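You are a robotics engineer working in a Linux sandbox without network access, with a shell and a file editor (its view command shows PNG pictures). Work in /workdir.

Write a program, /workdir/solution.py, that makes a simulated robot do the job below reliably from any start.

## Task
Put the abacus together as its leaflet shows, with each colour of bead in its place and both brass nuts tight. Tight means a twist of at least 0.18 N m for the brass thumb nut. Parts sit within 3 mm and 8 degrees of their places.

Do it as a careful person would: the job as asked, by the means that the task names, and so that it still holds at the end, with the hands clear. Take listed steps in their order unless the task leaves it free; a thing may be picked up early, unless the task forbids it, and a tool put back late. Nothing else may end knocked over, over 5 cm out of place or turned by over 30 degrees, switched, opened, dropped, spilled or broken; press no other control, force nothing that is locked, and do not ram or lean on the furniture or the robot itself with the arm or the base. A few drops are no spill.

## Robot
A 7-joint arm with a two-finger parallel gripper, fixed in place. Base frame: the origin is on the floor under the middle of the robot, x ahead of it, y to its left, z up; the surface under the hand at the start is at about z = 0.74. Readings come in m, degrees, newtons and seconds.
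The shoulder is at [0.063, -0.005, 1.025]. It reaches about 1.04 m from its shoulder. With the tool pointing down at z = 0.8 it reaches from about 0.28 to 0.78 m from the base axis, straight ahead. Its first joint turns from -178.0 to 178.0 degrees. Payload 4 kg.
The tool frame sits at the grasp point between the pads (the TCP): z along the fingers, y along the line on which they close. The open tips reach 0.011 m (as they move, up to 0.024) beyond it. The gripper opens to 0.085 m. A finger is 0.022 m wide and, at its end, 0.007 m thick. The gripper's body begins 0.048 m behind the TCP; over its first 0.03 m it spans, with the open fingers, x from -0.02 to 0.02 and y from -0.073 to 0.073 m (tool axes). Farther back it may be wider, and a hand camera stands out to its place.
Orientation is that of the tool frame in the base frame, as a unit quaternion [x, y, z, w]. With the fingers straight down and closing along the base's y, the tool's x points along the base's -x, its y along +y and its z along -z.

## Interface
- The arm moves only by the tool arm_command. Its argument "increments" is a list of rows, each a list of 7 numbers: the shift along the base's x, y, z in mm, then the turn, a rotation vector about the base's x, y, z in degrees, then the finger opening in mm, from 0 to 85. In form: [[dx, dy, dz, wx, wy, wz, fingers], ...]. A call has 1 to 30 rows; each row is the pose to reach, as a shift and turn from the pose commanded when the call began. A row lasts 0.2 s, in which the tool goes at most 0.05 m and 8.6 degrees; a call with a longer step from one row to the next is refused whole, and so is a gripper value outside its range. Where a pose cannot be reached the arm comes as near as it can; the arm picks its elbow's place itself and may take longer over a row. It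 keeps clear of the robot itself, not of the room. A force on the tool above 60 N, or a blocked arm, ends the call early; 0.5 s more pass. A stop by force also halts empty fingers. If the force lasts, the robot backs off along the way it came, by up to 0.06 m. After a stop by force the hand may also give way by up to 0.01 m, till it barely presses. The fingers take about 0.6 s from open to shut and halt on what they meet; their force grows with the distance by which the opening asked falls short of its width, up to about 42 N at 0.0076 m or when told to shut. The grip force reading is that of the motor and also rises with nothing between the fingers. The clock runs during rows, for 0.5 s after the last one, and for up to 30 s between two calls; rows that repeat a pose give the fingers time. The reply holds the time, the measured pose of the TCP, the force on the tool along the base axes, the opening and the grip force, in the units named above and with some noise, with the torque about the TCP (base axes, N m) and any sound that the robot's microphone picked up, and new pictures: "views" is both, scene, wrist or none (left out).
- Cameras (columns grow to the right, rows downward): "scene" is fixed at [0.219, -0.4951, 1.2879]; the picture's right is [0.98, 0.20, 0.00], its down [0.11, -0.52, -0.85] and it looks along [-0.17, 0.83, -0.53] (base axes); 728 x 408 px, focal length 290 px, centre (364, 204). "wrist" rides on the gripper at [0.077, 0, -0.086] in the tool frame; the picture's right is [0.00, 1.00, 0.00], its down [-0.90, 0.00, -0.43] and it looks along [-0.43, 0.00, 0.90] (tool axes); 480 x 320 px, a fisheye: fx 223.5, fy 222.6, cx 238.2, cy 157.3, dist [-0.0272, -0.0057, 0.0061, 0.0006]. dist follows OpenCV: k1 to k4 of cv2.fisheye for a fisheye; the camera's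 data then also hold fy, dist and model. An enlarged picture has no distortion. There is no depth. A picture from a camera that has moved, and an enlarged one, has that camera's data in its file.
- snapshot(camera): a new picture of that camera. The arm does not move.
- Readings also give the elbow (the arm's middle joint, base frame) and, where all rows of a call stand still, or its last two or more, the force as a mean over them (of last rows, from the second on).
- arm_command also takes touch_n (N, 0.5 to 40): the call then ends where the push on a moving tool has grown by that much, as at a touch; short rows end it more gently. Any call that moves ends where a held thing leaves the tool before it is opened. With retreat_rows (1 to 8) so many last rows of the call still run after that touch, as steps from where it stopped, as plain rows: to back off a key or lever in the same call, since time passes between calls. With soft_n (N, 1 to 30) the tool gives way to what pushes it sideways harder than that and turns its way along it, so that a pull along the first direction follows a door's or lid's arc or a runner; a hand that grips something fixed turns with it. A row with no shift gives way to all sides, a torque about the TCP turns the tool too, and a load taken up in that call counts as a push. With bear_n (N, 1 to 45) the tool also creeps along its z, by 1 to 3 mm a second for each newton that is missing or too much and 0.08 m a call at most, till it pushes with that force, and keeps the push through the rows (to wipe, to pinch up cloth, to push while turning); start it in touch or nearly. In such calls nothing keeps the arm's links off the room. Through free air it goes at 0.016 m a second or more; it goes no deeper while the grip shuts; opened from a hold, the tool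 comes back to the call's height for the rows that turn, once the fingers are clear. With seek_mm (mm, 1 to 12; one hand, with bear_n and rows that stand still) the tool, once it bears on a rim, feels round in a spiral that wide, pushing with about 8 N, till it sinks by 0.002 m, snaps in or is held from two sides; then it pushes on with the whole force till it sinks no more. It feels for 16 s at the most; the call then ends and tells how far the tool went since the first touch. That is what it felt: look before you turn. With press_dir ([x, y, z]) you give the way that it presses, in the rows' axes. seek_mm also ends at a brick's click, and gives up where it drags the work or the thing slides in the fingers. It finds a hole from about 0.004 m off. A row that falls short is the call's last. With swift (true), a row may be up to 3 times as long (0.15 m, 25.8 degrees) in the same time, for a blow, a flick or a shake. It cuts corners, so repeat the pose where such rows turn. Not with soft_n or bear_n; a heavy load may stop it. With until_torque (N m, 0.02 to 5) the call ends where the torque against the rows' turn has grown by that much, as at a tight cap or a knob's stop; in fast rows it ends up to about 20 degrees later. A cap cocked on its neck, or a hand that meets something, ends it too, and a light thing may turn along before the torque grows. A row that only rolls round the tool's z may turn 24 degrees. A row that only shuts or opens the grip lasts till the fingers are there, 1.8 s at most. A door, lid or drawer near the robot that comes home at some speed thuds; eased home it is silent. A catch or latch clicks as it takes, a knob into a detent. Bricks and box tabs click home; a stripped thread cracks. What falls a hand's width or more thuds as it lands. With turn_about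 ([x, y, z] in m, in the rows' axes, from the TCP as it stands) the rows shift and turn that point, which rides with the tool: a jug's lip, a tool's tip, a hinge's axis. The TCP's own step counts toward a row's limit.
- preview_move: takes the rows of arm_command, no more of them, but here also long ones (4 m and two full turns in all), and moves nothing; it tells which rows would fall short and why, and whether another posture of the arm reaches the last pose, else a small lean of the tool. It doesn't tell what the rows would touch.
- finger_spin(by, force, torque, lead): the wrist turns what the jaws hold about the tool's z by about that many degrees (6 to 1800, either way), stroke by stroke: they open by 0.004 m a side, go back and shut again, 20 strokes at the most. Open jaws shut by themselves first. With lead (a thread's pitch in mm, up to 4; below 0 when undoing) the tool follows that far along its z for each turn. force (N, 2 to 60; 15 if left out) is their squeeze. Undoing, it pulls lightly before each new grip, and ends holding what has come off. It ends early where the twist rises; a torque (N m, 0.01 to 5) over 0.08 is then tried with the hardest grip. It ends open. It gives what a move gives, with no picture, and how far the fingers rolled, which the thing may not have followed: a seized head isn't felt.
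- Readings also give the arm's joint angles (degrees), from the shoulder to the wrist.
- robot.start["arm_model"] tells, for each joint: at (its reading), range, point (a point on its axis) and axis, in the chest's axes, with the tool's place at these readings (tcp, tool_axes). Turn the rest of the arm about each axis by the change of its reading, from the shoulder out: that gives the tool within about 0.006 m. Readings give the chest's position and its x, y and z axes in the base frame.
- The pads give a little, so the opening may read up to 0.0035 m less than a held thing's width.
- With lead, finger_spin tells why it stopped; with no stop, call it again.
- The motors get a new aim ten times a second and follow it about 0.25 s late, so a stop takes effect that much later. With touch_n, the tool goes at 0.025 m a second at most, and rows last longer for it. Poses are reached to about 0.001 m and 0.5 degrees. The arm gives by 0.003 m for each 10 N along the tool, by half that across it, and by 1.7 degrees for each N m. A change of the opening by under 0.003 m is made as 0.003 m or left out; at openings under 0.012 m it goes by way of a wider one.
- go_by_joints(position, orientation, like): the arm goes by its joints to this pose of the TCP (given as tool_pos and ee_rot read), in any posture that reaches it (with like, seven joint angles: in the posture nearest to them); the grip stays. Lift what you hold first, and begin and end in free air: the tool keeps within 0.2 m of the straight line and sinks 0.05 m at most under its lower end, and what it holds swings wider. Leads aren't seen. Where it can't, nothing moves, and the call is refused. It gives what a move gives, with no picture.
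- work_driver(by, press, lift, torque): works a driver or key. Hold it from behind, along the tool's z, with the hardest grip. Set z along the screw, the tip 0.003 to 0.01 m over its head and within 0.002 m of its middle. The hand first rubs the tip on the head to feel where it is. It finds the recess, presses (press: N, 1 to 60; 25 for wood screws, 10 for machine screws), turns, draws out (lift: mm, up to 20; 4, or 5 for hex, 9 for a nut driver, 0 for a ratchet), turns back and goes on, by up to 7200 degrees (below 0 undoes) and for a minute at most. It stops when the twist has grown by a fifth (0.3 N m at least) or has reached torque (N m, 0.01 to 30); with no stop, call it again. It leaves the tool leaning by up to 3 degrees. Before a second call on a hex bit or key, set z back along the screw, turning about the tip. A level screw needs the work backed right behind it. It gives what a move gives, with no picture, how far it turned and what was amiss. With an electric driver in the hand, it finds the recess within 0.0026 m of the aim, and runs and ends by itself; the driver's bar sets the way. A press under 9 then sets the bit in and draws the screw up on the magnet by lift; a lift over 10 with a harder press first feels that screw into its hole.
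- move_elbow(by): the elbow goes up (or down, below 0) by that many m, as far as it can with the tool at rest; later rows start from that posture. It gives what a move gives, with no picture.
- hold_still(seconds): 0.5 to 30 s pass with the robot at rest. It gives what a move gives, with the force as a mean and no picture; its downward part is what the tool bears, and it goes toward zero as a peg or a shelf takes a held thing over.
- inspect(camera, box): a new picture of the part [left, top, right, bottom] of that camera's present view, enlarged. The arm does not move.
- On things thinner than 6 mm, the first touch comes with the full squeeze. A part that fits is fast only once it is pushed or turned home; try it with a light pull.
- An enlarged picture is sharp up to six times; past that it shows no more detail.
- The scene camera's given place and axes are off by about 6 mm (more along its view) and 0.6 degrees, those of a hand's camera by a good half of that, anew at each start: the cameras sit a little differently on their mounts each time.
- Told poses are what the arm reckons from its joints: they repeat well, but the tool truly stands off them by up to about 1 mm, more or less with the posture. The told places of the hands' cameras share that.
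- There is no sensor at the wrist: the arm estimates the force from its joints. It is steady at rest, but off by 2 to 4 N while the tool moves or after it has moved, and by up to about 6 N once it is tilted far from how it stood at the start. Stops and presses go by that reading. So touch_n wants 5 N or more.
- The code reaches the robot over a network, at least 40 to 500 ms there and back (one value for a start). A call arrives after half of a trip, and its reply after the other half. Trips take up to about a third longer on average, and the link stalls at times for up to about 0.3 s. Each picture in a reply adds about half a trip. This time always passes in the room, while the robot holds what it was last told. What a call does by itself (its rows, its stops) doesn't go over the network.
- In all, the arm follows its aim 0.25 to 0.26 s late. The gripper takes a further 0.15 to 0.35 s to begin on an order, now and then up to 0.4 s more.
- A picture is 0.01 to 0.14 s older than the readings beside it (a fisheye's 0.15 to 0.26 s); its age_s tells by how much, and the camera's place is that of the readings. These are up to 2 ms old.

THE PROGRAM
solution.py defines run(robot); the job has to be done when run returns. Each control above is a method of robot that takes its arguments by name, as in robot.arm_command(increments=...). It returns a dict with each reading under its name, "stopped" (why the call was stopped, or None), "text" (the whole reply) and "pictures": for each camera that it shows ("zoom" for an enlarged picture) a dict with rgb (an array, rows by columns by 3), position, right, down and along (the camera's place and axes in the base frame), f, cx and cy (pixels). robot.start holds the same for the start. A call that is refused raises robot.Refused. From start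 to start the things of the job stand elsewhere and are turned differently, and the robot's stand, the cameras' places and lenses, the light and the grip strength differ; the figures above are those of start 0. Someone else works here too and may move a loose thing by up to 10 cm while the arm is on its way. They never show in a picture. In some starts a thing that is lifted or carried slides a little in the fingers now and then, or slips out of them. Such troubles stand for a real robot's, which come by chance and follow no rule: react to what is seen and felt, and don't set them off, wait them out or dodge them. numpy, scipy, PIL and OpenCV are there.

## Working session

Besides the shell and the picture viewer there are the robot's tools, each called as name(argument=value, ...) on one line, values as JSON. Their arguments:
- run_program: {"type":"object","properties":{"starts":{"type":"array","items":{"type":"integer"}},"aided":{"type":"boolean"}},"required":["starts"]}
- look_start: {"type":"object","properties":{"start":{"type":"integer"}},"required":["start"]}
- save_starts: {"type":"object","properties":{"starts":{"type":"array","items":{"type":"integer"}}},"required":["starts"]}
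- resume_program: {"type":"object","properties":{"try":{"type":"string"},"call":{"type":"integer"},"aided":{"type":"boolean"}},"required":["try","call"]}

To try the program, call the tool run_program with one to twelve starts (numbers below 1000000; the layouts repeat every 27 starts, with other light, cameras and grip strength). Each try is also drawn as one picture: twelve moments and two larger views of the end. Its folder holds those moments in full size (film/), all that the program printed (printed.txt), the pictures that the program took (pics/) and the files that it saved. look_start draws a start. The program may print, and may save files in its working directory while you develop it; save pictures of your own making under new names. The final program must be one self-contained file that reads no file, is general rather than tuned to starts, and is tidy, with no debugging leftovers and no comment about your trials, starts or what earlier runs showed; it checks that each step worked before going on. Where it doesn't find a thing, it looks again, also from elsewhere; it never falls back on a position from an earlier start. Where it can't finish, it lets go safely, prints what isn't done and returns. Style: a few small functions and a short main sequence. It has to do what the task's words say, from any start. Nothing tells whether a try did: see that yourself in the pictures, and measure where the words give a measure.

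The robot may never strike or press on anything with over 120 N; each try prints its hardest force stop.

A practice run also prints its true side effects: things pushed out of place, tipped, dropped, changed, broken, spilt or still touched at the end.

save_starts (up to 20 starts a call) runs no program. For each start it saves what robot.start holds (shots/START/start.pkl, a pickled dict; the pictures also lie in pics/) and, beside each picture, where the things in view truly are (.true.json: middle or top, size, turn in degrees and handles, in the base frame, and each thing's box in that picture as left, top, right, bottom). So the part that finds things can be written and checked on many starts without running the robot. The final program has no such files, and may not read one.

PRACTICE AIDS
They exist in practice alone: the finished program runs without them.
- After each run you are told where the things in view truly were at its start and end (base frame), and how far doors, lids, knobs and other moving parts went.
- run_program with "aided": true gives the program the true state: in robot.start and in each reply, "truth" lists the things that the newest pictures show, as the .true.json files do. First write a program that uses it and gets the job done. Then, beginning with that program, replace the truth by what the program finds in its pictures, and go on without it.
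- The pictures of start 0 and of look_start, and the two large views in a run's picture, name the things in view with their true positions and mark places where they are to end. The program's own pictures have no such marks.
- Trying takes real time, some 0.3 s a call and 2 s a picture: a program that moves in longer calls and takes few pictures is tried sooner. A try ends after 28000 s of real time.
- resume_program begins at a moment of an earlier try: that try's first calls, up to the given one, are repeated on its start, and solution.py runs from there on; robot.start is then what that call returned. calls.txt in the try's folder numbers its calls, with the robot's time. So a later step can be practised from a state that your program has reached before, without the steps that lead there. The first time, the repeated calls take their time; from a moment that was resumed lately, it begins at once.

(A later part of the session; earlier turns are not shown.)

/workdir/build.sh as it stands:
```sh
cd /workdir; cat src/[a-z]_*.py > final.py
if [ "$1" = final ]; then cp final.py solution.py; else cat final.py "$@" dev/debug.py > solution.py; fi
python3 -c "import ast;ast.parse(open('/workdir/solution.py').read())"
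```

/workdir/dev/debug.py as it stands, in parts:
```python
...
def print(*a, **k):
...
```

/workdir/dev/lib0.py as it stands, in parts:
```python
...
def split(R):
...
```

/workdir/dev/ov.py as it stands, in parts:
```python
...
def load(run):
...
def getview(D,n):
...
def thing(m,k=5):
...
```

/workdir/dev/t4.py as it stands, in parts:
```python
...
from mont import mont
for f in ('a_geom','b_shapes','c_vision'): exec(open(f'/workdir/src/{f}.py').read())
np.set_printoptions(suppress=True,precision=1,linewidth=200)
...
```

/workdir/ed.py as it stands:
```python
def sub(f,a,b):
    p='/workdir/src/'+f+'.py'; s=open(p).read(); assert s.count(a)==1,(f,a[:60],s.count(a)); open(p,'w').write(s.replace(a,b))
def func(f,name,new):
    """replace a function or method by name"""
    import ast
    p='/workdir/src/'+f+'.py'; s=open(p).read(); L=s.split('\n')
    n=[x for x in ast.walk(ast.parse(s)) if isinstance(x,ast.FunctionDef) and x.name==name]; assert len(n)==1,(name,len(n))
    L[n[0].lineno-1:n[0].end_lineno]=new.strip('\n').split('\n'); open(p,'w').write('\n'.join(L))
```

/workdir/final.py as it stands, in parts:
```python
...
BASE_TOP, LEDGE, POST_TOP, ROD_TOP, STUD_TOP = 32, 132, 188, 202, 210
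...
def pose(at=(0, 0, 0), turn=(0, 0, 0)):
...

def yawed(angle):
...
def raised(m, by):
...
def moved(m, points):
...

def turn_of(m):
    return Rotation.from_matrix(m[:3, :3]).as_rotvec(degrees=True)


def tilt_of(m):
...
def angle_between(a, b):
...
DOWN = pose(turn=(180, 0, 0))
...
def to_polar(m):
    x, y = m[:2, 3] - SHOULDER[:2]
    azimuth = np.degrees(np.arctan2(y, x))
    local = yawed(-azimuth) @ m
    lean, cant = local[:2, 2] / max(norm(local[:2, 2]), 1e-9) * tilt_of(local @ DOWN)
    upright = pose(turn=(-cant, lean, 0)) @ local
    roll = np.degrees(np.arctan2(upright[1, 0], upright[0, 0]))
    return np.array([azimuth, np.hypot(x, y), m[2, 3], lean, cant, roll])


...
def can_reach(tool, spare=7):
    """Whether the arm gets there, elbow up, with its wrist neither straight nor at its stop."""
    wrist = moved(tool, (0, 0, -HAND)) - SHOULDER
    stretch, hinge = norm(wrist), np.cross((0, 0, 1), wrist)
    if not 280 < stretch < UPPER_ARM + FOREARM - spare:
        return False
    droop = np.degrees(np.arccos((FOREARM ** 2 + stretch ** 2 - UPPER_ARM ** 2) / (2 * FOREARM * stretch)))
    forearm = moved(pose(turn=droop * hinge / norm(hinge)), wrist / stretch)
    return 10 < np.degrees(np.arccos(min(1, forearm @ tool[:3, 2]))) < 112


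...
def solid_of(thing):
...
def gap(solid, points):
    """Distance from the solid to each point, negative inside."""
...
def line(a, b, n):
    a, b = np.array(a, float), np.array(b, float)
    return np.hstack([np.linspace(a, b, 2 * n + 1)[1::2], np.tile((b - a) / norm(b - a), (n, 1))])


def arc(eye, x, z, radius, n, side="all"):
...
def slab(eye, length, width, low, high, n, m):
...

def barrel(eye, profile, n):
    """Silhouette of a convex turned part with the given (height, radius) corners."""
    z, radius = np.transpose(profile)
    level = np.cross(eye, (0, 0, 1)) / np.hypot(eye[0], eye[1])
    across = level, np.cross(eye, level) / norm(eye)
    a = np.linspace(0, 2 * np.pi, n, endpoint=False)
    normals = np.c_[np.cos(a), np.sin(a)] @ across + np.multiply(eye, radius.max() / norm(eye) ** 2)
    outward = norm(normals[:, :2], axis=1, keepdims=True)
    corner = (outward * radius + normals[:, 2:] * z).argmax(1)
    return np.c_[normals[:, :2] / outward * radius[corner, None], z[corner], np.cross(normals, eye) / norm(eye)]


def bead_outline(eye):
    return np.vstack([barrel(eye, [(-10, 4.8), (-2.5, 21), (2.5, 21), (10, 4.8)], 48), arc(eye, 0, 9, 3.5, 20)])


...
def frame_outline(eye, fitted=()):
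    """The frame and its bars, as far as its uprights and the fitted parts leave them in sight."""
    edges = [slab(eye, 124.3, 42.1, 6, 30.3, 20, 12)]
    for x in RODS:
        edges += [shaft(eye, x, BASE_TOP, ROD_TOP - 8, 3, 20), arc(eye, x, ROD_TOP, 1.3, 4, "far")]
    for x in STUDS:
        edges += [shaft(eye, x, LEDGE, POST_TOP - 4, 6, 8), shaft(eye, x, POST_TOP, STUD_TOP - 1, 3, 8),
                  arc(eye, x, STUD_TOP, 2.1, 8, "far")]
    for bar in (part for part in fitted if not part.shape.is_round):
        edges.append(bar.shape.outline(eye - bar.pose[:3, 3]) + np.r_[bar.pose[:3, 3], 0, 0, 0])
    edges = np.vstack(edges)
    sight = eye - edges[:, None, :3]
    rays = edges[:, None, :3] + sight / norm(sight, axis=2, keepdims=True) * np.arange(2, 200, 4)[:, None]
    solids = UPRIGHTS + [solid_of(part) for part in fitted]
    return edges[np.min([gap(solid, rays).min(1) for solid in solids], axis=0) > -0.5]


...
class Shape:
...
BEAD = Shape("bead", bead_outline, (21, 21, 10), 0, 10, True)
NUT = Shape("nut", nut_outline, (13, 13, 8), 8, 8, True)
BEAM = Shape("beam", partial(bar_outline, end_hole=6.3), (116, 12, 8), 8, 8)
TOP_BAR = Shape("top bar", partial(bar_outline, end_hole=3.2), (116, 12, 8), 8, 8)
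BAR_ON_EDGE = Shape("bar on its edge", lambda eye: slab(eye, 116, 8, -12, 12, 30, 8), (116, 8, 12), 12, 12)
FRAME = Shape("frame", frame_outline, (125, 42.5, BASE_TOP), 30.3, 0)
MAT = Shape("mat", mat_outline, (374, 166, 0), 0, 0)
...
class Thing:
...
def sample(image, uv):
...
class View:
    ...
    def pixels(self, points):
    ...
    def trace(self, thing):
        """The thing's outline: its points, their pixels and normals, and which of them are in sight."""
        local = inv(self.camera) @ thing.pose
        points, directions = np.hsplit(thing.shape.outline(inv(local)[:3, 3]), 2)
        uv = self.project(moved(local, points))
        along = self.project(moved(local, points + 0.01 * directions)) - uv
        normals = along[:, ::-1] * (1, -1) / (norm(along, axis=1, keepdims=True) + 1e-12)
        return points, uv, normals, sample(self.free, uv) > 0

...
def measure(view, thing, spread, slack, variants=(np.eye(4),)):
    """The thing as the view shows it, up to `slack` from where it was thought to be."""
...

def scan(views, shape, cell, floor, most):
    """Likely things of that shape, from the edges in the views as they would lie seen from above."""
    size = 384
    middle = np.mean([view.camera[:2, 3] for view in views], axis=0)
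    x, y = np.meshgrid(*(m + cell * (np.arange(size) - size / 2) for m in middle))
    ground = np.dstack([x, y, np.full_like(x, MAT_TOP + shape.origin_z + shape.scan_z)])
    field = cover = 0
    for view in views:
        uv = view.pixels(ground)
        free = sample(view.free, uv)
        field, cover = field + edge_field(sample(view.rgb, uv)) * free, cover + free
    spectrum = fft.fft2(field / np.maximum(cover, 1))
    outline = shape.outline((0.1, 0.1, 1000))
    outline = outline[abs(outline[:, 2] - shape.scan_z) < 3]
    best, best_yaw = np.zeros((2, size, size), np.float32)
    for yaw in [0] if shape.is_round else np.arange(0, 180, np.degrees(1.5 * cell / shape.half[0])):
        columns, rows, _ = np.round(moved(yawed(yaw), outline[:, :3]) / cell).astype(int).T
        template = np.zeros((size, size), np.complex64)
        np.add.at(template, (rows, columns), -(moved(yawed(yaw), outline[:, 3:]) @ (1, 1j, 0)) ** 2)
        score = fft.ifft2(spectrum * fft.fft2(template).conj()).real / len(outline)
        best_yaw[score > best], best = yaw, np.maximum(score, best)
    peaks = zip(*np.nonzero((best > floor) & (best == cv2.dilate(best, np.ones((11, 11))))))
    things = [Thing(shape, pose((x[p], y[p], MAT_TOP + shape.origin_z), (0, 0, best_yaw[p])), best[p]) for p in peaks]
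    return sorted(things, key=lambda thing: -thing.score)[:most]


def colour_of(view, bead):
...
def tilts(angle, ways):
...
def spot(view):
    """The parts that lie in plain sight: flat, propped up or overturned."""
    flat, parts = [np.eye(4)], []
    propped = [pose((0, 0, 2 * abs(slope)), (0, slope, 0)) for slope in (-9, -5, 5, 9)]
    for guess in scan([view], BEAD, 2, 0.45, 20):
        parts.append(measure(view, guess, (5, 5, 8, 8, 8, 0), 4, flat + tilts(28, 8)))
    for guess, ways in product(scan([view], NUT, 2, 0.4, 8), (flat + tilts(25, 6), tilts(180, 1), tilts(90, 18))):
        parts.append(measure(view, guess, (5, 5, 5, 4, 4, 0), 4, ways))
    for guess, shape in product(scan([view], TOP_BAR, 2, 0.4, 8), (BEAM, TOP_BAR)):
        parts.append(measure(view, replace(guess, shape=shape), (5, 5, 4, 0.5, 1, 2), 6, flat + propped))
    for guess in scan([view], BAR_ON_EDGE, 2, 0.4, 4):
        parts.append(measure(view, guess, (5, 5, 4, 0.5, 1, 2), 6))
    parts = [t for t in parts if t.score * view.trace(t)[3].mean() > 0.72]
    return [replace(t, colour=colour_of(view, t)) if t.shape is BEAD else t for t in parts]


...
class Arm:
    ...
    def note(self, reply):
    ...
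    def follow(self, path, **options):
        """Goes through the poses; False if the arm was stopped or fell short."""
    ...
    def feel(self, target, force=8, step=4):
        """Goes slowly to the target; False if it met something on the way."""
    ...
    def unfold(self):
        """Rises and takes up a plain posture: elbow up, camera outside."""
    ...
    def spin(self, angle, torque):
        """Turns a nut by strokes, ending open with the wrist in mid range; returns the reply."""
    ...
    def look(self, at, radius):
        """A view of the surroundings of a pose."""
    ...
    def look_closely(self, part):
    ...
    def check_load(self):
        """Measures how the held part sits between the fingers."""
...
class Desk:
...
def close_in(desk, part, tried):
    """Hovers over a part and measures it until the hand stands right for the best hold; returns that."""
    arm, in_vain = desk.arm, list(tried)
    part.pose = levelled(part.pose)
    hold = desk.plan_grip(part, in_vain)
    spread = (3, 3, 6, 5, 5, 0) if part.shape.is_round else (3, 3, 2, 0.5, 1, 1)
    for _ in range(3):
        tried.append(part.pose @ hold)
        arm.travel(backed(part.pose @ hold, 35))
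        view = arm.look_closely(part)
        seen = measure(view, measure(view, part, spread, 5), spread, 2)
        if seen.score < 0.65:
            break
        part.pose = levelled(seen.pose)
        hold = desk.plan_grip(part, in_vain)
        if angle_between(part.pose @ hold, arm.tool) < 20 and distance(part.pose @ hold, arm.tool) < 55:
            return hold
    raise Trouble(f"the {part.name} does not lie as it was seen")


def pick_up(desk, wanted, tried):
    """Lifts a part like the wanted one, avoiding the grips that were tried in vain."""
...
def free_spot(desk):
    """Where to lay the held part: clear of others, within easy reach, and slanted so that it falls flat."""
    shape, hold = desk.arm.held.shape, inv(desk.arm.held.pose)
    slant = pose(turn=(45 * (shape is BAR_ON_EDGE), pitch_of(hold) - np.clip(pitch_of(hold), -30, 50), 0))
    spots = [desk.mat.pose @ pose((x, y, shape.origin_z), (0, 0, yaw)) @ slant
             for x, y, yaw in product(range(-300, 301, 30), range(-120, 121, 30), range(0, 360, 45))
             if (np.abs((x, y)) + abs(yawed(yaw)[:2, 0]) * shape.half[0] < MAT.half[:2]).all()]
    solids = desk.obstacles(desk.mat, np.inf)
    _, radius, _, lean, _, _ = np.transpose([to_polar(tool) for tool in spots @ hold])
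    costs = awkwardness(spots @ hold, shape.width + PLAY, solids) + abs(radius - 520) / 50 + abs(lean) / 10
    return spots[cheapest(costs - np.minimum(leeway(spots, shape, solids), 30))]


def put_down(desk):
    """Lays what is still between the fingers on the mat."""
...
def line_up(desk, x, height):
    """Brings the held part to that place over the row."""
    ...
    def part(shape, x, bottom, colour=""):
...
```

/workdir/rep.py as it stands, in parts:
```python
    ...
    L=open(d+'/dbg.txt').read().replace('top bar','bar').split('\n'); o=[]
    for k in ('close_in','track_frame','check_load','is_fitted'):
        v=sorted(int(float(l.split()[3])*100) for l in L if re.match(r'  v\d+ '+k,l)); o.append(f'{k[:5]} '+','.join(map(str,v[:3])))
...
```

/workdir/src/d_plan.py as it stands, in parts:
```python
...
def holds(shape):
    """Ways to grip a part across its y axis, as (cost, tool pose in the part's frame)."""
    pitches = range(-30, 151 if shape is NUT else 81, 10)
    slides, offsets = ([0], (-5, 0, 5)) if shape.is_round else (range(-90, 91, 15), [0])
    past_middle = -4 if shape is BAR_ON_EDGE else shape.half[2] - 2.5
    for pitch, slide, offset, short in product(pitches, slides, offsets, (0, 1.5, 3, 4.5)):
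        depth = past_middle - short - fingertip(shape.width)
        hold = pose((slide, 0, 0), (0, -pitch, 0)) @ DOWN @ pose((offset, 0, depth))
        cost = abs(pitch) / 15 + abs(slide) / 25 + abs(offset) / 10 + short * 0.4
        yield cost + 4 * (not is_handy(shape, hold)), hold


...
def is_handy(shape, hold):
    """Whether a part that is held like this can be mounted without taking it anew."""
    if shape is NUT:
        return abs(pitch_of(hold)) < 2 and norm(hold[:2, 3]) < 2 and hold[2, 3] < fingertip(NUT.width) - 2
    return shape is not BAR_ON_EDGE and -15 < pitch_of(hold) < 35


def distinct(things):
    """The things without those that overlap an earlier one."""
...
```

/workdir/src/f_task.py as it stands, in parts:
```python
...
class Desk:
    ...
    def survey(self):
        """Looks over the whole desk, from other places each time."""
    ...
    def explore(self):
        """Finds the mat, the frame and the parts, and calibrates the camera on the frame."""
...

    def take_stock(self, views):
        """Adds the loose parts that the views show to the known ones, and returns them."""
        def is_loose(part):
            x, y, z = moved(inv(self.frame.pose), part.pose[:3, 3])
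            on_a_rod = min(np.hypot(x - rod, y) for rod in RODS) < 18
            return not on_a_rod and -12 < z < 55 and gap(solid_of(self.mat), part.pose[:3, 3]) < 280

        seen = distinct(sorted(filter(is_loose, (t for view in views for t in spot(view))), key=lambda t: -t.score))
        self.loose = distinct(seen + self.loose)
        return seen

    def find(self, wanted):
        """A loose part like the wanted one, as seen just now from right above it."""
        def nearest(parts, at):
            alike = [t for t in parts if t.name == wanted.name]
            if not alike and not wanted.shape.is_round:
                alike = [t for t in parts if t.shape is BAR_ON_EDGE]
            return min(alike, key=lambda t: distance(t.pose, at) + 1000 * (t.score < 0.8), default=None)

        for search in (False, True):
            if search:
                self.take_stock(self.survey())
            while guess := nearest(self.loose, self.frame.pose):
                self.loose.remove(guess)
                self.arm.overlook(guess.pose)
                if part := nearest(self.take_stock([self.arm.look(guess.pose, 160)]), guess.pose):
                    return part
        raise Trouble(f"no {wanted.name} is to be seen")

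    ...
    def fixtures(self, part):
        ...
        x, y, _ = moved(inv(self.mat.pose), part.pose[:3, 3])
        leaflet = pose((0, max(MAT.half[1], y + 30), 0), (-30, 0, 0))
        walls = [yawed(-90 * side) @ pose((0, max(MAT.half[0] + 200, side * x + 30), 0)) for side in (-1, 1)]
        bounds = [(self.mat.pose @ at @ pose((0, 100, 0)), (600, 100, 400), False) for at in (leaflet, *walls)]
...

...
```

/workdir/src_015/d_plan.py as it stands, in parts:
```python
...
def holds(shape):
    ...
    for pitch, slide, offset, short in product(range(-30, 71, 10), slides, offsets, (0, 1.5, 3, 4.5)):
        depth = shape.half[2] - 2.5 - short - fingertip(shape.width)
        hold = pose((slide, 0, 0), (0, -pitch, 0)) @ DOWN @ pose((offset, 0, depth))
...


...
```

View /workdir/tmp/a.png

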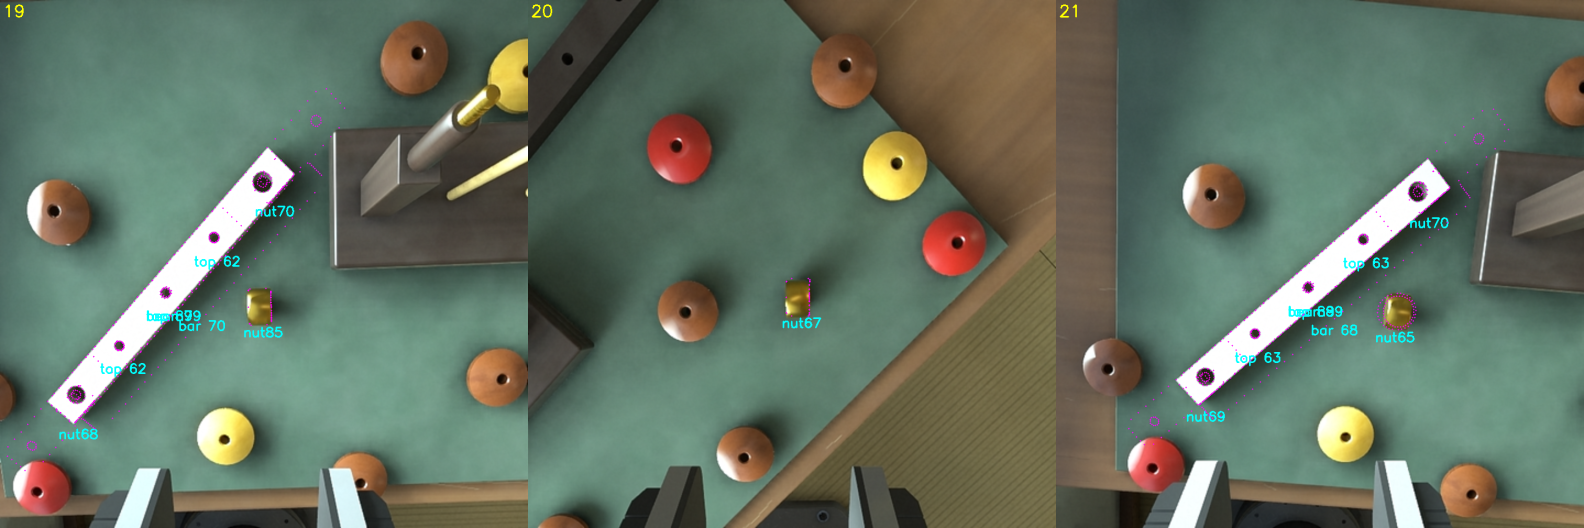

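```bash
cd /workdir && export OMP_NUM_THREADS=1; python3 - <<'E'
from ed import *
import re
sub('b_shapes','''BAR_ON_EDGE = Shape("bar on its edge", lambda eye: slab(eye, 116, 8, -12, 12, 30, 8), (116, 8, 12), 12, 12)
''','')
sub('c_vision','''    for guess in scan([view], BAR_ON_EDGE, 2, 0.4, 4):
        parts.append(measure(view, guess, (5, 5, 4, 0.5, 1, 2), 6))
''','')
sub('d_plan','''    past_middle = -4 if shape is BAR_ON_EDGE else shape.half[2] - 2.5
''','')
sub('d_plan','depth = past_middle - short','depth = shape.half[2] - 2.5 - short')
sub('d_plan','shape is not BAR_ON_EDGE and ','')
sub('f_task','''            if not alike and not wanted.shape.is_round:
                alike = [t for t in parts if t.shape is BAR_ON_EDGE]
''','')
sub('g_steps','45 * (shape is BAR_ON_EDGE)','0')
func('b_shapes','barrel','''
def barrel(eye, profile, n):
    """Silhouette of a convex turned part with the given (height, radius) corners."""
    z, radius = np.transpose(profile)
    level = np.cross(eye, (0, 0, 1)) / np.hypot(eye[0], eye[1])
    a = np.linspace(0, 2 * np.pi, 65) + 0.05
    normals = np.c_[np.cos(a), np.sin(a)] @ (level, np.cross(eye, level) / norm(eye))
    normals += np.multiply(eye, radius.max() / norm(eye) ** 2)
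    outward = norm(normals[:, :2], axis=1, keepdims=True)
    corner = (outward * radius + normals[:, 2:] * z).argmax(1)
    rim = np.c_[normals[:, :2] / outward * radius[corner, None], z[corner]]
    length = np.r_[0, np.cumsum(norm(np.cross(np.diff(rim, axis=0), eye), axis=1))]
    ends = np.transpose([np.interp(np.linspace(0, length[-1], 3 * n + 1), length, axis) for axis in rim.T])
    return np.c_[(ends[1::3] + ends[2::3]) / 2, unit(ends[2::3] - ends[1::3])]
''')
sub('a_geom','def turn_of(','''def unit(vectors):
    return vectors / (norm(vectors, axis=-1, keepdims=True) + 1e-12)


def turn_of(''')
sub('a_geom','local[:2, 2] / max(norm(local[:2, 2]), 1e-9) *','unit(local[:2, 2]) *')
sub('a_geom','droop * hinge / norm(hinge)), wrist / stretch)','droop * unit(hinge)), unit(wrist))')
sub('b_shapes','np.tile((b - a) / norm(b - a), (n, 1))','np.tile(unit(b - a), (n, 1))')
sub('b_shapes','''    sight = eye - edges[:, None, :3]
    rays = edges[:, None, :3] + sight / norm(sight, axis=2, keepdims=True) * np.arange(2, 200, 4)[:, None]
''','''    rays = edges[:, None, :3] + unit(eye - edges[:, None, :3]) * np.arange(2, 200, 4)[:, None]
''')
sub('b_shapes','level = np.cross(eye, (0, 0, 1)) / np.hypot(eye[0], eye[1])','level = unit(np.cross(eye, (0, 0, 1)))')
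sub('b_shapes','np.cross(eye, level) / norm(eye))','unit(np.cross(eye, level)))')
sub('c_vision','''        normals = along[:, ::-1] * (1, -1) / (norm(along, axis=1, keepdims=True) + 1e-12)
        return points, uv, normals, sample''','''        return points, uv, unit(along[:, ::-1] * (1, -1)), sample''')
sub('c_vision','''    for guess, ways in product(scan([view], NUT, 2, 0.4, 8), (flat + tilts(25, 6), tilts(180, 1), tilts(90, 18))):
        parts.append(measure(view, guess, (5, 5, 5, 4, 4, 0), 4, ways))
''','''    for guess, ways in product(scan([view], NUT, 2, 0.35, 10), (flat + tilts(25, 6), tilts(180, 1), tilts(90, 24))):
        parts.append(measure(view, guess, (5, 5, 5, 4, 4, 0), 6, ways))
''')
E
sh build.sh; cat > dev/t_re.py <<'E'
import sys,time; sys.path.insert(0,'/workdir/dev')
from ov import *
D=load('018_start1')
for i in (19,20,21):
    v=getview(D,i); t=time.time(); print([(p.pose[:3,3].round().tolist(),p.pose[:3,2].round(2).tolist(),round(float(p.score),2)) for p in spot(v) if p.shape is NUT],round(time.time()-t,1))
R={}; F=[]
for r in '015_start7 015_start9 015_start20 015_start26 013_start12'.split():
    D=load(r)
    for m in D['meas']:
        if m[1] in('close_in','check_load','is_fitted') and m[2] in('bead','nut') and m[6]>.55:
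            t=measure(getview(D,m[0]),thing(m),(3,3,6,5,5,0) if m[1]=='close_in' else (4,2,3,2,8,0),3)
            R.setdefault((m[1],m[2]),[]).append((100*(t.score-m[6]),norm((t.pose-m[5])[:2,3]),angle_between(t.pose,m[5])))
    for i in range(12):
        v=getview(D,i); F+=[(round(float(p.score),2),round(tilt_of(p.pose))) for p in distinct(sorted(spot(v),key=lambda t:-t.score)) if p.shape is NUT and tilt_of(p.pose)>15]
for k,x in R.items(): print(k,len(x),np.percentile(x,[0,50,95,100],axis=0).T.round(1).tolist())
print(sorted(F))
E
python3 dev/t_re.py
```

```text
[([415.0, 328.0, 759.0], [0.7, -0.71, 0.01], 0.88), ([274.0, 380.0, 758.0], [0.01, 0.99, 0.11], 0.77), ([483.0, 379.0, 756.0], [0.0, 0.99, 0.11], 0.79)] 1.3
[([674.0, -15.0, 760.0], [0.01, 1.0, -0.03], 0.77)] 1.1
[([415.0, 328.0, 758.0], [-0.7, 0.71, 0.0], 0.75), ([272.0, 379.0, 755.0], [-0.0, -1.0, 0.0], 0.76), ([482.0, 378.0, 758.0], [-0.0, -1.0, 0.0], 0.73)] 1.4
('close_in', 'bead') 136 [[-2.2, -0.0, 0.7, 2.5], [0.0, 0.1, 0.1, 0.2], [0.0, 0.0, 0.1, 0.1]]
('check_load', 'bead') 150 [[-5.3, -0.3, 2.7, 4.8], [0.0, 0.1, 0.1, 0.1], [0.0, 0.1, 0.1, 0.3]]
('is_fitted', 'bead') 85 [[-7.2, -0.4, 1.9, 3.3], [0.0, 0.1, 0.4, 1.1], [0.0, 0.4, 3.2, 5.0]]
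('close_in', 'nut') 20 [[-0.1, 0.5, 1.4, 1.4], [0.0, 0.1, 0.2, 0.3], [0.0, 0.2, 0.6, 0.7]]
('check_load', 'nut') 10 [[-5.8, -0.0, 9.1, 10.7], [0.0, 0.1, 0.5, 0.5], [0.0, 0.2, 0.4, 0.4]]
('is_fitted', 'nut') 10 [[-1.0, 0.3, 2.9, 3.7], [0.1, 0.1, 0.2, 0.2], [0.1, 0.3, 0.9, 0.9]]
[(0.72, 16), (0.72, 16), (0.73, 17), (0.73, 18), (0.73, 19), (0.73, 19), (0.73, 22), (0.73, 28), (0.73, 75), (0.73, 78), (0.73, 84), (0.73, 89), (0.73, 90), (0.73, 92), (0.74, 85), (0.74, 87), (0.75, 21), (0.75, 93), (0.76, 21), (0.76, 86), (0.76, 87), (0.76, 87), (0.77, 27), (0.77, 87), (0.77, 88), (0.78, 20), (0.84, 20), (0.85, 22), (0.87, 16), (0.87, 18), (0.88, 18), (0.89, 36), (0.9, 15), (0.9, 18), (0.9, 23), (0.92, 16), (0.92, 21), (0.93, 15), (0.95, 18)]
```

```bash
cd /workdir && export OMP_NUM_THREADS=1; python3 - <<'E'
from ed import *
func('c_vision','spot','''
def spot(view, thorough):
    """The parts that lie in plain sight; a thorough search also takes overturned nuts."""
    flat, parts = [np.eye(4)], []
    propped = [pose((0, 0, 2 * abs(slope)), (0, slope, 0)) for slope in (-9, -5, 5, 9)]
    for guess in scan([view], BEAD, 2, 0.45, 20):
        parts.append(measure(view, guess, (5, 5, 8, 8, 8, 0), 4, flat + tilts(28, 8)))
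    for guess, shape in product(scan([view], TOP_BAR, 2, 0.4, 8), (BEAM, TOP_BAR)):
        parts.append(measure(view, replace(guess, shape=shape), (5, 5, 4, 0.5, 1, 2), 6, flat + propped * thorough))
    for guess in scan([view], NUT, 2, 0.55, 8):
        parts.append(measure(view, guess, (5, 5, 5, 2, 2, 0), 4))
    if thorough:
        for guess, ways in product(scan([view], NUT, 2, 0.35, 10), (tilts(25, 6), tilts(90, 24), [DOWN])):
            parts.append(measure(view, guess, (5, 5, 5, 4, 4, 0), 6, ways))
    parts = [t for t in parts if t.score * view.trace(t)[3].mean() > 0.72]
    return [replace(t, colour=colour_of(view, t)) if t.shape is BEAD else t for t in parts]
''')
sub('f_task','def take_stock(self, views):','def take_stock(self, views, thorough=False):')
sub('f_task','''        seen = distinct(sorted(filter(is_loose, (t for view in views for t in spot(view))), key=lambda t: -t.score))
''','''        seen = [part for view in views for part in spot(view, thorough) if is_loose(part)]
        seen = distinct(sorted(seen, key=lambda part: -part.score))
''')
sub('f_task','''        for search in (False, True):
            if search:
                self.take_stock(self.survey())''','''        for thorough in (False, True):
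            if thorough:
                self.take_stock(self.survey(), thorough)''')
sub('f_task','[self.arm.look(guess.pose, 160)])','[self.arm.look(guess.pose, 160)], thorough)')
sub('g_steps','''    spread = (3, 3, 6, 5, 5, 0) if part.shape.is_round else (3, 3, 2, 0.5, 1, 1)
''','')
sub('g_steps','''        view = arm.look_closely(part)
        seen = measure(view, measure(view, part, spread, 5), spread, 2)
''','''        seen = pinpoint(arm.look_closely(part), part)
''')
sub('c_vision','def scan(','''def pinpoint(view, part):
    """A loose part as a close view shows it; for a nut that includes which way up it is."""
    spread = (3, 3, 6, 5, 5, 0) if part.shape.is_round else (3, 3, 2, 0.5, 1, 1)
    ways = [np.eye(4), DOWN] if part.shape is NUT else [np.eye(4)]
    fits = [measure(view, measure(view, part, spread, 5, [way]), spread, 2) for way in ways]
    return max(fits, key=lambda fit: fit.score)


def scan(''')
E
sed -i "s/'close_in','track_frame'/'pinpoint','track_frame'/" rep.py
cat > dev/exp_flip2.py <<'E'

def run(robot):
    arm = Arm(robot); desk = Desk(arm); arm.unfold(); desk.explore()
    global pinpoint
    p0 = pinpoint; done = 0; tried = []
    for i in range(9):
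        if done == 1 and pinpoint is p0 and not tried:
            pinpoint = lambda v, p: (lambda t: replace(t, pose=t.pose @ DOWN))(p0(v, p))
        else: pinpoint = p0
        try:
            pick_up(desk, Thing(NUT, None), tried)
            arm.check_load(); print('handy'); done += 1; tried = []
            if done == 2: return put_down(desk)
            line_up(desk, -98, STUD_TOP + 12); arm.feel(raised(arm.tool, -8), force=6, step=1.2); arm.spin(300, .3)
        except Trouble as t:
            print(t); put_down(desk)
E
sh build.sh dev/exp_flip2.py; tail -1 runs/018_start1/calls.txt
```

```text
76 191.8 s inspect
```

resume_program(try="018_start1", call=75)

```text
start 1: the program ran to its end; ended at 570 s after 157 calls; force stops 0; side effects: none; picture: runs/019_start1/film.png
truly, at the start (base frame, m): abacus frame middle [0.585, 0.251, 0.854], turned -45.0 degrees; brown bead middle [0.371, 0.187, 0.759], turned 126.0 degrees; yellow bead middle [0.759, -0.079, 0.759], turned -129.0 degrees; brown bead middle [0.561, 0.027, 0.759], turned -49.0 degrees; brown bead middle [0.494, 0.169, 0.759], turned 149.0 degrees; yellow bead middle [0.328, 0.283, 0.759], turned 168.0 degrees; brown bead middle [0.666, 0.064, 0.759], turned -40.0 degrees; brown bead middle [0.367, 0.471, 0.759], turned 173.0 degrees; yellow bead middle [0.708, 0.262, 0.759], turned 43.0 degrees; brown bead middle [0.817, -0.045, 0.759], turned 84.0 degrees; brown bead middle [0.231, 0.432, 0.759], turned -3.0 degrees; yellow bead middle [0.637, 0.303, 0.759], turned 156.0 degrees; brown bead middle [0.597, 0.362, 0.759], turned -106.0 degrees; red bead middle [0.709, -0.121, 0.759], turned -107.0 degrees; red bead middle [0.204, 0.358, 0.759], turned 161.0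 degrees; red bead middle [0.772, 0.064, 0.759], turned -67.0 degrees
truly, at the end (base frame, m): abacus frame middle [0.585, 0.251, 0.854], turned -45.0 degrees; brown bead middle [0.371, 0.187, 0.759], turned 126.0 degrees; yellow bead middle [0.759, -0.079, 0.759], turned -129.0 degrees; brown bead middle [0.561, 0.027, 0.759], turned -49.0 degrees; brown bead middle [0.494, 0.169, 0.759], turned 149.0 degrees; yellow bead middle [0.328, 0.283, 0.759], turned 168.0 degrees; brown bead middle [0.666, 0.064, 0.759], turned -40.0 degrees; brown bead middle [0.368, 0.471, 0.759], turned 173.0 degrees; yellow bead middle [0.708, 0.262, 0.759], turned 43.0 degrees; brown bead middle [0.817, -0.045, 0.759], turned 84.0 degrees; brown bead middle [0.231, 0.432, 0.759], turned -3.0 degrees; yellow bead middle [0.637, 0.303, 0.759], turned 156.0 degrees; brown bead middle [0.597, 0.362, 0.759], turned -106.0 degrees; red bead middle [0.709, -0.121, 0.759], turned -107.0 degrees; red bead middle [0.204, 0.358, 0.759], turned 161.0 degrees; red bead middle [0.772, 0.064, 0.759], turned -67.0 degrees
the nut needs a better grip
handy
the nut does not lie as it was seen
the nut needs a better grip
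handy
```

```bash
cd /workdir && export OMP_NUM_THREADS=1; grep -E "^  (plan|v[0-9]+ (pinp|check))|^!!|rolled" runs/019_start1/dbg.txt | awk '/pinpoint/{k++; if(k%2) next} {print}' | sed -e 's/  */ /g' | cut -c1-140;  python3 dev/ov.py 019_start1 6 0.5 $(grep -E "^  v[0-9]+ pinp" runs/019_start1/dbg.txt | awk '{print substr($1,2)}' | uniq)
```

```text
 plan nut [414.7 328.4 757.5] tilt 89 sc 0.88 hold [-19.2 0. 7. ] pitch 70 polar [ 42. 483.6 776.8 -0.7 18.9 -87.7] room [16.4]
 v24 pinpoint nut 0.64 d [ 0.1 0. -0. ] [-0.2, 1.49, -0.0]
 v24 pinpoint nut 0.94 d [-0. -0. -0.] [-0.05, -0.0, 0.0]
 plan nut [415.5 327.4 763.3] tilt 91 sc 0.88 hold [-16. 0. 11.3] pitch 40 polar [ 44. 483.2 778.9 -0.1 -51.5 89.8] room [12.]
 v25 pinpoint nut 0.91 d [ 0. -0. -0.] [-0.02, -0.01, 0.0]
 v25 pinpoint nut 0.67 d [ 0.1 -0.1 0.6] [-0.62, -0.23, -0.0]
 plan nut [414.9 328.6 762.3] tilt 90 sc 0.88 hold [-16. 0. 11.3] pitch 40 polar [ 44.1 483.5 778.4 0.2 -49.6 90.2] room [11.4]
!! the nut needs a better grip
 plan nut [567.6 96.2 754.8] tilt 0 sc 0.97 hold [ 0. 0. 20.4] pitch 0 polar [ 10.7 516.6 775.2 0. -0. 4.3] room [17.6]
 v27 pinpoint nut 0.91 d [-0. 0. -0.] [0.04, -0.02, -0.0]
 v27 pinpoint nut 0.65 d [ 0. 0. -0.] [0.08, -0.04, -0.0]
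 plan nut [567.3 97. 756.6] tilt 0 sc 0.97 hold [ 0. 0. 18.9] pitch 0 polar [ 10.8 516.5 775.5 0. -0. 4.2] room [18.4]
 v28 check_load nut 0.96 d [ 0.6 -0.2 0.8] [-0.11, -0.02, 0.0] inhand [ 0.6 -0.2 -18.1] [-0.11, -0.02, 0.0] onframe [-95.8 120.5 53.6]
!! handy
 v30 check_load nut 0.91 d [0.1 0.3 0.5] [-0.0, 0.07, 0.0] inhand [ 0.7 0.1 -17.6] [-0.11, 0.05, -0.0] onframe [-98.3 -0.4 242.4]
 . 390/339 [ 16.9 620.7 982.6 0.1 -0.4 -2.6] op 38.9 F [-0.5, 0.6, -2.8] T -0.1 q [20, 47, 7, 47, -5, 86, 0] ## None ['fingers rolled: 300.0
 plan nut [ 13.1 493. 757.9] tilt 90 sc 0.72 hold [-22.8 0. 7.4] pitch 60 polar [ 95.3 481.6 777.5 41.1 -7.5 121.1] room [6.2]
 v42 pinpoint nut 0.19 d [ 1.4 -0.1 -1.3] [0.23, 1.62, -0.0]
 v42 pinpoint nut 0.13 d [-0.9 0.4 -2.7] [0.86, -1.66, -0.0]
!! the nut does not lie as it was seen
 plan nut [673.7 -13.6 757.5] tilt 90 sc 0.82 hold [-18.8 0. 9.3] pitch 50 polar [ -2.1 613.9 776.4 -0.8 39.6 -88.8] room [19.3]
 v56 pinpoint nut 0.93 d [-0. 0. 0.2] [-0.01, -0.18, 0.0]
 v56 pinpoint nut 0.63 d [-0.2 0. -0.3] [0.53, -0.24, -0.0]
 plan nut [672.9 -14. 761.7] tilt 90 sc 0.82 hold [-14.5 0. 12.1] pitch 50 polar [ -2.4 613.5 776.1 -1.8 39.9 -87.4] room [18.8]
!! the nut needs a better grip
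 plan nut [630.9 -9.1 755.6] tilt 0 sc 0.97 hold [ 0. 0. 18.9] pitch 0 polar [ -0.9 571. 774.5 0. -0. 0.9] room [29.5]
 v58 pinpoint nut 0.90 d [-0. -0. -0.] [-0.0, -0.01, -0.0]
 v58 pinpoint nut 0.65 d [-0. -0. 0.] [0.19, 0.05, 0.0]
 plan nut [630.8 -9.1 756.5] tilt 0 sc 0.97 hold [ 0. 0. 18.9] pitch 0 polar [ -0.9 570.9 775.4 0. -0. 0.9] room [29.6]
 v59 check_load nut 0.94 d [-0.3 0.2 -0.3] [-0.1, 0.25, -0.0] inhand [ -0.3 0.2 -19.2] [-0.1, 0.25, 0.0] onframe [-215.7 150.1 53.1]
!! handy
```

View /workdir/tmp/a.png

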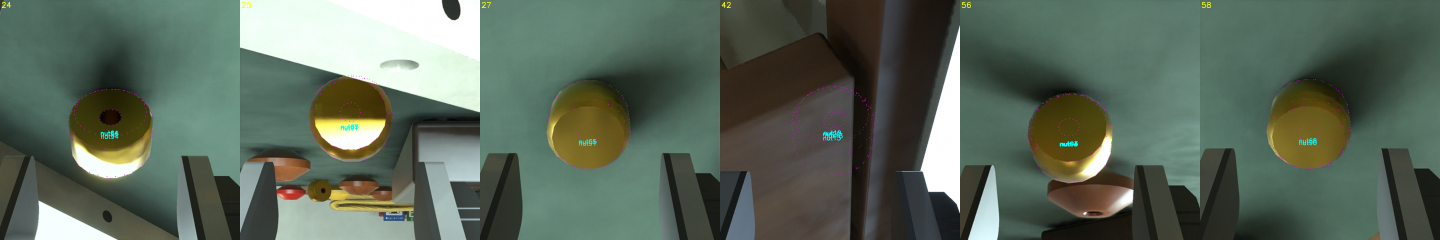

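```bash
cd /workdir && export OMP_NUM_THREADS=1; python3 - <<'E'
from ed import *
func('c_vision','colour_of','''
def colour_of(view, part):
    rings = np.vstack([arc((1, 0, 0), 0, z, radius, 24) for z, radius in ((0.8, 0.43), (0.6, 0.62), (0.4, 0.81))])
    red, green, blue = sample(view.rgb, view.pixels(moved(part.pose, rings[:, :3] * part.shape.half))).T
    vivid = (red + 5) / (blue + 5) >= np.median((red + 5) / (blue + 5))
    hue = np.median(((green - blue) / np.maximum(red - blue, 1))[vivid])
    return "red" if hue < 0.15 else "brown" if hue < 0.55 else "yellow"
''')
sub('c_vision','''            parts.append(measure(view, guess, (5, 5, 5, 4, 4, 0), 6, ways))
''','''            if colour_of(view, guess) == "yellow":
                parts.append(measure(view, guess, (5, 5, 5, 4, 4, 0), 6, ways))
''')
sub('f_task','''            return not on_a_rod and -12 < z < 55 and gap(solid_of(self.mat), part.pose[:3, 3]) < 280
''','''            off_mat = abs(moved(inv(self.mat.pose), part.pose[:3, 3])) - MAT.half
            return not on_a_rod and -12 < z < 55 and off_mat[0] < 160 and off_mat[1] < 200
''')
sub('f_task','MAT.half[0] + 200, side','MAT.half[0] + 150, side')
E
sed -i -e 's/if done == 1 and pinpoint is p0 and not tried:/if i == 0:/' -e 's/if done == 2/if done == 1/' dev/exp_flip2.py; sh build.sh dev/exp_flip2.py
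```

```text
(no output)
```

resume_program(try="018_start1", call=75)

```text
start 1: the program ran to its end; ended at 462 s after 124 calls; force stops 0; side effects: none; picture: runs/020_start1/film.png
truly, at the start (base frame, m): abacus frame middle [0.585, 0.251, 0.854], turned -45.0 degrees; brown bead middle [0.371, 0.187, 0.759], turned 126.0 degrees; yellow bead middle [0.759, -0.079, 0.759], turned -129.0 degrees; brown bead middle [0.561, 0.027, 0.759], turned -49.0 degrees; brown bead middle [0.494, 0.169, 0.759], turned 149.0 degrees; yellow bead middle [0.328, 0.283, 0.759], turned 168.0 degrees; brown bead middle [0.666, 0.064, 0.759], turned -40.0 degrees; brown bead middle [0.367, 0.471, 0.759], turned 173.0 degrees; yellow bead middle [0.708, 0.262, 0.759], turned 43.0 degrees; brown bead middle [0.817, -0.045, 0.759], turned 84.0 degrees; brown bead middle [0.231, 0.432, 0.759], turned -3.0 degrees; yellow bead middle [0.637, 0.303, 0.759], turned 156.0 degrees; brown bead middle [0.597, 0.362, 0.759], turned -106.0 degrees; red bead middle [0.709, -0.121, 0.759], turned -107.0 degrees; red bead middle [0.204, 0.358, 0.759], turned 161.0 degrees; red bead middle [0.772, 0.064, 0.759], turned -67.0 degrees
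truly, at the end (base frame, m): abacus frame middle [0.585, 0.251, 0.854], turned -45.0 degrees; brown bead middle [0.371, 0.187, 0.759], turned 126.0 degrees; yellow bead middle [0.759, -0.079, 0.759], turned -129.0 degrees; brown bead middle [0.561, 0.027, 0.759], turned -49.0 degrees; brown bead middle [0.494, 0.169, 0.759], turned 149.0 degrees; yellow bead middle [0.328, 0.283, 0.759], turned 168.0 degrees; brown bead middle [0.666, 0.064, 0.759], turned -40.0 degrees; brown bead middle [0.368, 0.471, 0.759], turned 173.0 degrees; yellow bead middle [0.708, 0.262, 0.759], turned 43.0 degrees; brown bead middle [0.817, -0.045, 0.759], turned 84.0 degrees; brown bead middle [0.231, 0.432, 0.759], turned -3.0 degrees; yellow bead middle [0.637, 0.303, 0.759], turned 156.0 degrees; brown bead middle [0.597, 0.362, 0.759], turned -106.0 degrees; red bead middle [0.204, 0.358, 0.759], turned 161.0 degrees; red bead middle [0.772, 0.064, 0.759], turned -67.0 degrees; white beam middle [0.377, 0.383, 0.757], turned 180.0 degrees
the nut needs a better grip
the nut needs a better grip
the nut needs a better grip
handy
```

```bash
cd /workdir && grep -E "^  (plan|v[0-9]+ (pinp|check))|^!!|rolled" runs/020_start1/dbg.txt | awk '/pinpoint/{k++; if(k%2) next} {print}' | sed -e 's/  */ /g' -e 's/ d \[.*//' | cut -c1-140; tail -5 runs/015_start7/calls.txt; cat > dev/exp_torque.py <<'E'

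def run(robot):
    arm = Arm(robot); arm.fingers = 37; Desk(arm)
    def T(): return np.mean([arm.note(robot.hold_still(seconds=.5))['wrist_torque'][2] for _ in range(4)])
    def roll(by): arm.follow([arm.tool @ yawed(a) for a in np.linspace(0, by, 6)])
    def pic(): arm.look(arm.tool @ pose((0, 0, 20)), 30)
    roll(3); t0 = T(); print('free', round(t0, 3)); pic()
    arm.fingers = 0; arm.follow([arm.tool] * 4); r0 = to_polar(arm.tool)[5]; print('shut', round(T() - t0, 3))
    out = []
    for i in range(8):
        roll(1.0); t = T() - t0; out.append((round(float(r0 - to_polar(arm.tool)[5]), 1), round(float(t), 2)))
        if t > .33: break
    print('on', out); out = []; pic()
    for i in range(22):
        roll(-1.5 if i < 10 else -4); out.append((round(float(r0 - to_polar(arm.tool)[5]), 1), round(float(T() - t0), 2)))
    print('back', out); pic()
    arm.fingers = 37; arm.follow([arm.tool] * 4); print('open', round(T() - t0, 3))
    arm.follow([raised(arm.tool, z) for z in (10, 25, 45)])
E
sh build.sh dev/exp_torque.py
```

```text
 plan nut [415.1 328. 759. ] tilt 89 sc 0.88 hold [-17.8 0. 6.5] pitch 70 polar [ 42. 483.7 776.9 -0.9 18.9 -87.3] room [15.9]
 v22 pinpoint nut 0.66
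 v22 pinpoint nut 0.95
 plan nut [415.8 327.5 764. ] tilt 88 sc 0.88 hold [-18.9 0. 5.1] pitch 60 polar [ 42.1 478.8 782.4 12.7 29.2 -84. ] room [17.2]
!! the nut needs a better grip
 plan nut [557.2 105.1 751.2] tilt 0 sc 0.96 hold [ 0. 0. 23.4] pitch 0 polar [ 11.9 508.2 774.6 0. -0. 3.1] room [24.5]
 v24 pinpoint nut 0.64
 v24 pinpoint nut 0.93
 plan nut [558.2 105.8 758.7] tilt 179 sc 0.96 hold [-11.3 0. -16. ] pitch 130 polar [ 10.8 513.3 774.6 -17.6 47.5 -71.4] room [15.4]
 v25 pinpoint nut 0.92
 v25 pinpoint nut 0.64
 plan nut [556.5 104.7 756.2] tilt 179 sc 0.96 hold [-10.2 0. -20. ] pitch 140 polar [ 10.8 510.8 776. -13.5 38.6 -70.8] room [20.8]
!! the nut needs a better grip
 plan nut [431.3 279.8 756.2] tilt 90 sc 0.83 hold [-19.5 0. -1.6] pitch 80 polar [ 37.2 464.8 775.7 -1.3 10. -82.5] room [8.8]
 v38 pinpoint nut 0.94
 v38 pinpoint nut 0.42
 plan nut [431.4 280.2 762.6] tilt 90 sc 0.83 hold [-20. 0. 10.2] pitch 50 polar [ 35.7 461.7 781.8 5.6 42.2 -75. ] room [15.]
 v39 pinpoint nut 0.93
 v39 pinpoint nut 0.67
 plan nut [431.4 279.7 762.7] tilt 91 sc 0.83 hold [-20. 0. 10.2] pitch 50 polar [ 35.6 461.4 781.9 5.7 42.5 -75.3] room [14.3]
!! the nut needs a better grip
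 plan nut [557.1 106.9 755. ] tilt 0 sc 0.97 hold [ 0. 0. 20.4] pitch 0 polar [ 12.1 508.4 775.4 -0. -0. -27.1] room [28.2]
 v41 pinpoint nut 0.92
 v41 pinpoint nut 0.65
 plan nut [557. 107.7 757.3] tilt 0 sc 0.97 hold [ 0. 0. 18.9] pitch 0 polar [ 12.2 508.5 776.2 -0. -0. -27.2] room [29.]
 v42 check_load nut 0.95
!! handy
489 1301.2 s arm_command
490 1302.6 s arm_command
491 1329.6 s finger_spin
492 1333.5 s arm_command
493 1335.0 s arm_command
```

resume_program(try="015_start7", call=492)

```text
start 7: the program ran to its end; ended at 1562 s after 155 calls; force stops 0; side effects: none; picture: runs/021_start7/film.png
truly, at the start (base frame, m): abacus frame middle [0.514, 0.251, 0.854], turned -45.0 degrees; brown bead middle [0.535, 0.325, 0.759], turned -131.0 degrees; yellow bead middle [0.657, -0.129, 0.759], turned 104.0 degrees; brown bead middle [0.5, 0.031, 0.759], turned -105.0 degrees; brown bead middle [0.281, 0.213, 0.759], turned 152.0 degrees; yellow bead middle [0.305, 0.378, 0.759], turned -114.0 degrees; brown bead middle [0.611, 0.02, 0.759], turned 49.0 degrees; brown bead middle [0.498, 0.387, 0.759], turned 54.0 degrees; yellow bead middle [0.751, 0.001, 0.759], turned -24.0 degrees; brown bead middle [0.573, -0.026, 0.759], turned 131.0 degrees; brown bead middle [0.358, 0.584, 0.759], turned -150.0 degrees; yellow bead middle [0.638, 0.256, 0.759], turned -115.0 degrees; brown bead middle [0.281, 0.509, 0.759], turned 75.0 degrees; red bead middle [0.623, 0.091, 0.759], turned 132.0 degrees; red bead middle [0.177, 0.439, 0.759], turned 106.0 degrees; red bead middle [0.392, 0.174, 0.759], turned 163.0 degrees
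truly, at the end (base frame, m): abacus frame middle [0.514, 0.252, 0.854], turned -45.0 degrees; yellow bead middle [0.514, 0.252, 0.85], turned 82.0 degrees; brown bead middle [0.479, 0.287, 0.81], turned 43.0 degrees; yellow bead middle [0.514, 0.252, 0.81], turned 151.0 degrees; brown bead middle [0.55, 0.217, 0.83], turned -10.0 degrees; brown bead middle [0.479, 0.287, 0.79], turned -72.0 degrees; yellow bead middle [0.514, 0.252, 0.83], turned -71.0 degrees; brown bead middle [0.479, 0.287, 0.83], turned 77.0 degrees; brown bead middle [0.479, 0.288, 0.85], turned 129.0 degrees; yellow bead middle [0.515, 0.252, 0.79], turned -172.0 degrees; brown bead middle [0.55, 0.217, 0.85], turned -38.0 degrees; red bead middle [0.514, 0.252, 0.906], turned 87.0 degrees; red bead middle [0.479, 0.287, 0.906], turned -12.0 degrees; red bead middle [0.55, 0.217, 0.906], turned 87.0 degrees; white beam middle [0.514, 0.252, 0.888], turned 135.0 degrees; black rail middle [0.515, 0.251, 0.944], turned -45.0 degrees
free 0.008
shut 0.158
on [(0.9, 0.1), (2.0, 0.21), (3.0, 0.19), (3.8, 0.18), (5.0, 0.36)]
back [(4.1, 0.22), (2.6, 0.05), (1.3, -0.02), (-0.4, 0.04), (-1.9, 0.15), (-3.2, 0.03), (-4.9, -0.1), (-6.4, -0.31), (-8.0, -0.17), (-9.4, -0.11), (-13.5, 0.01), (-17.7, 0.03), (-21.7, 0.1), (-25.5, 0.1), (-29.6, 0.12), (-33.7, 0.17), (-37.6, 0.04), (-41.7, 0.08), (-45.5, 0.07), (-49.7, 0.07), (-53.7, 0.19), (-57.6, 0.1)]
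open 0.088
```

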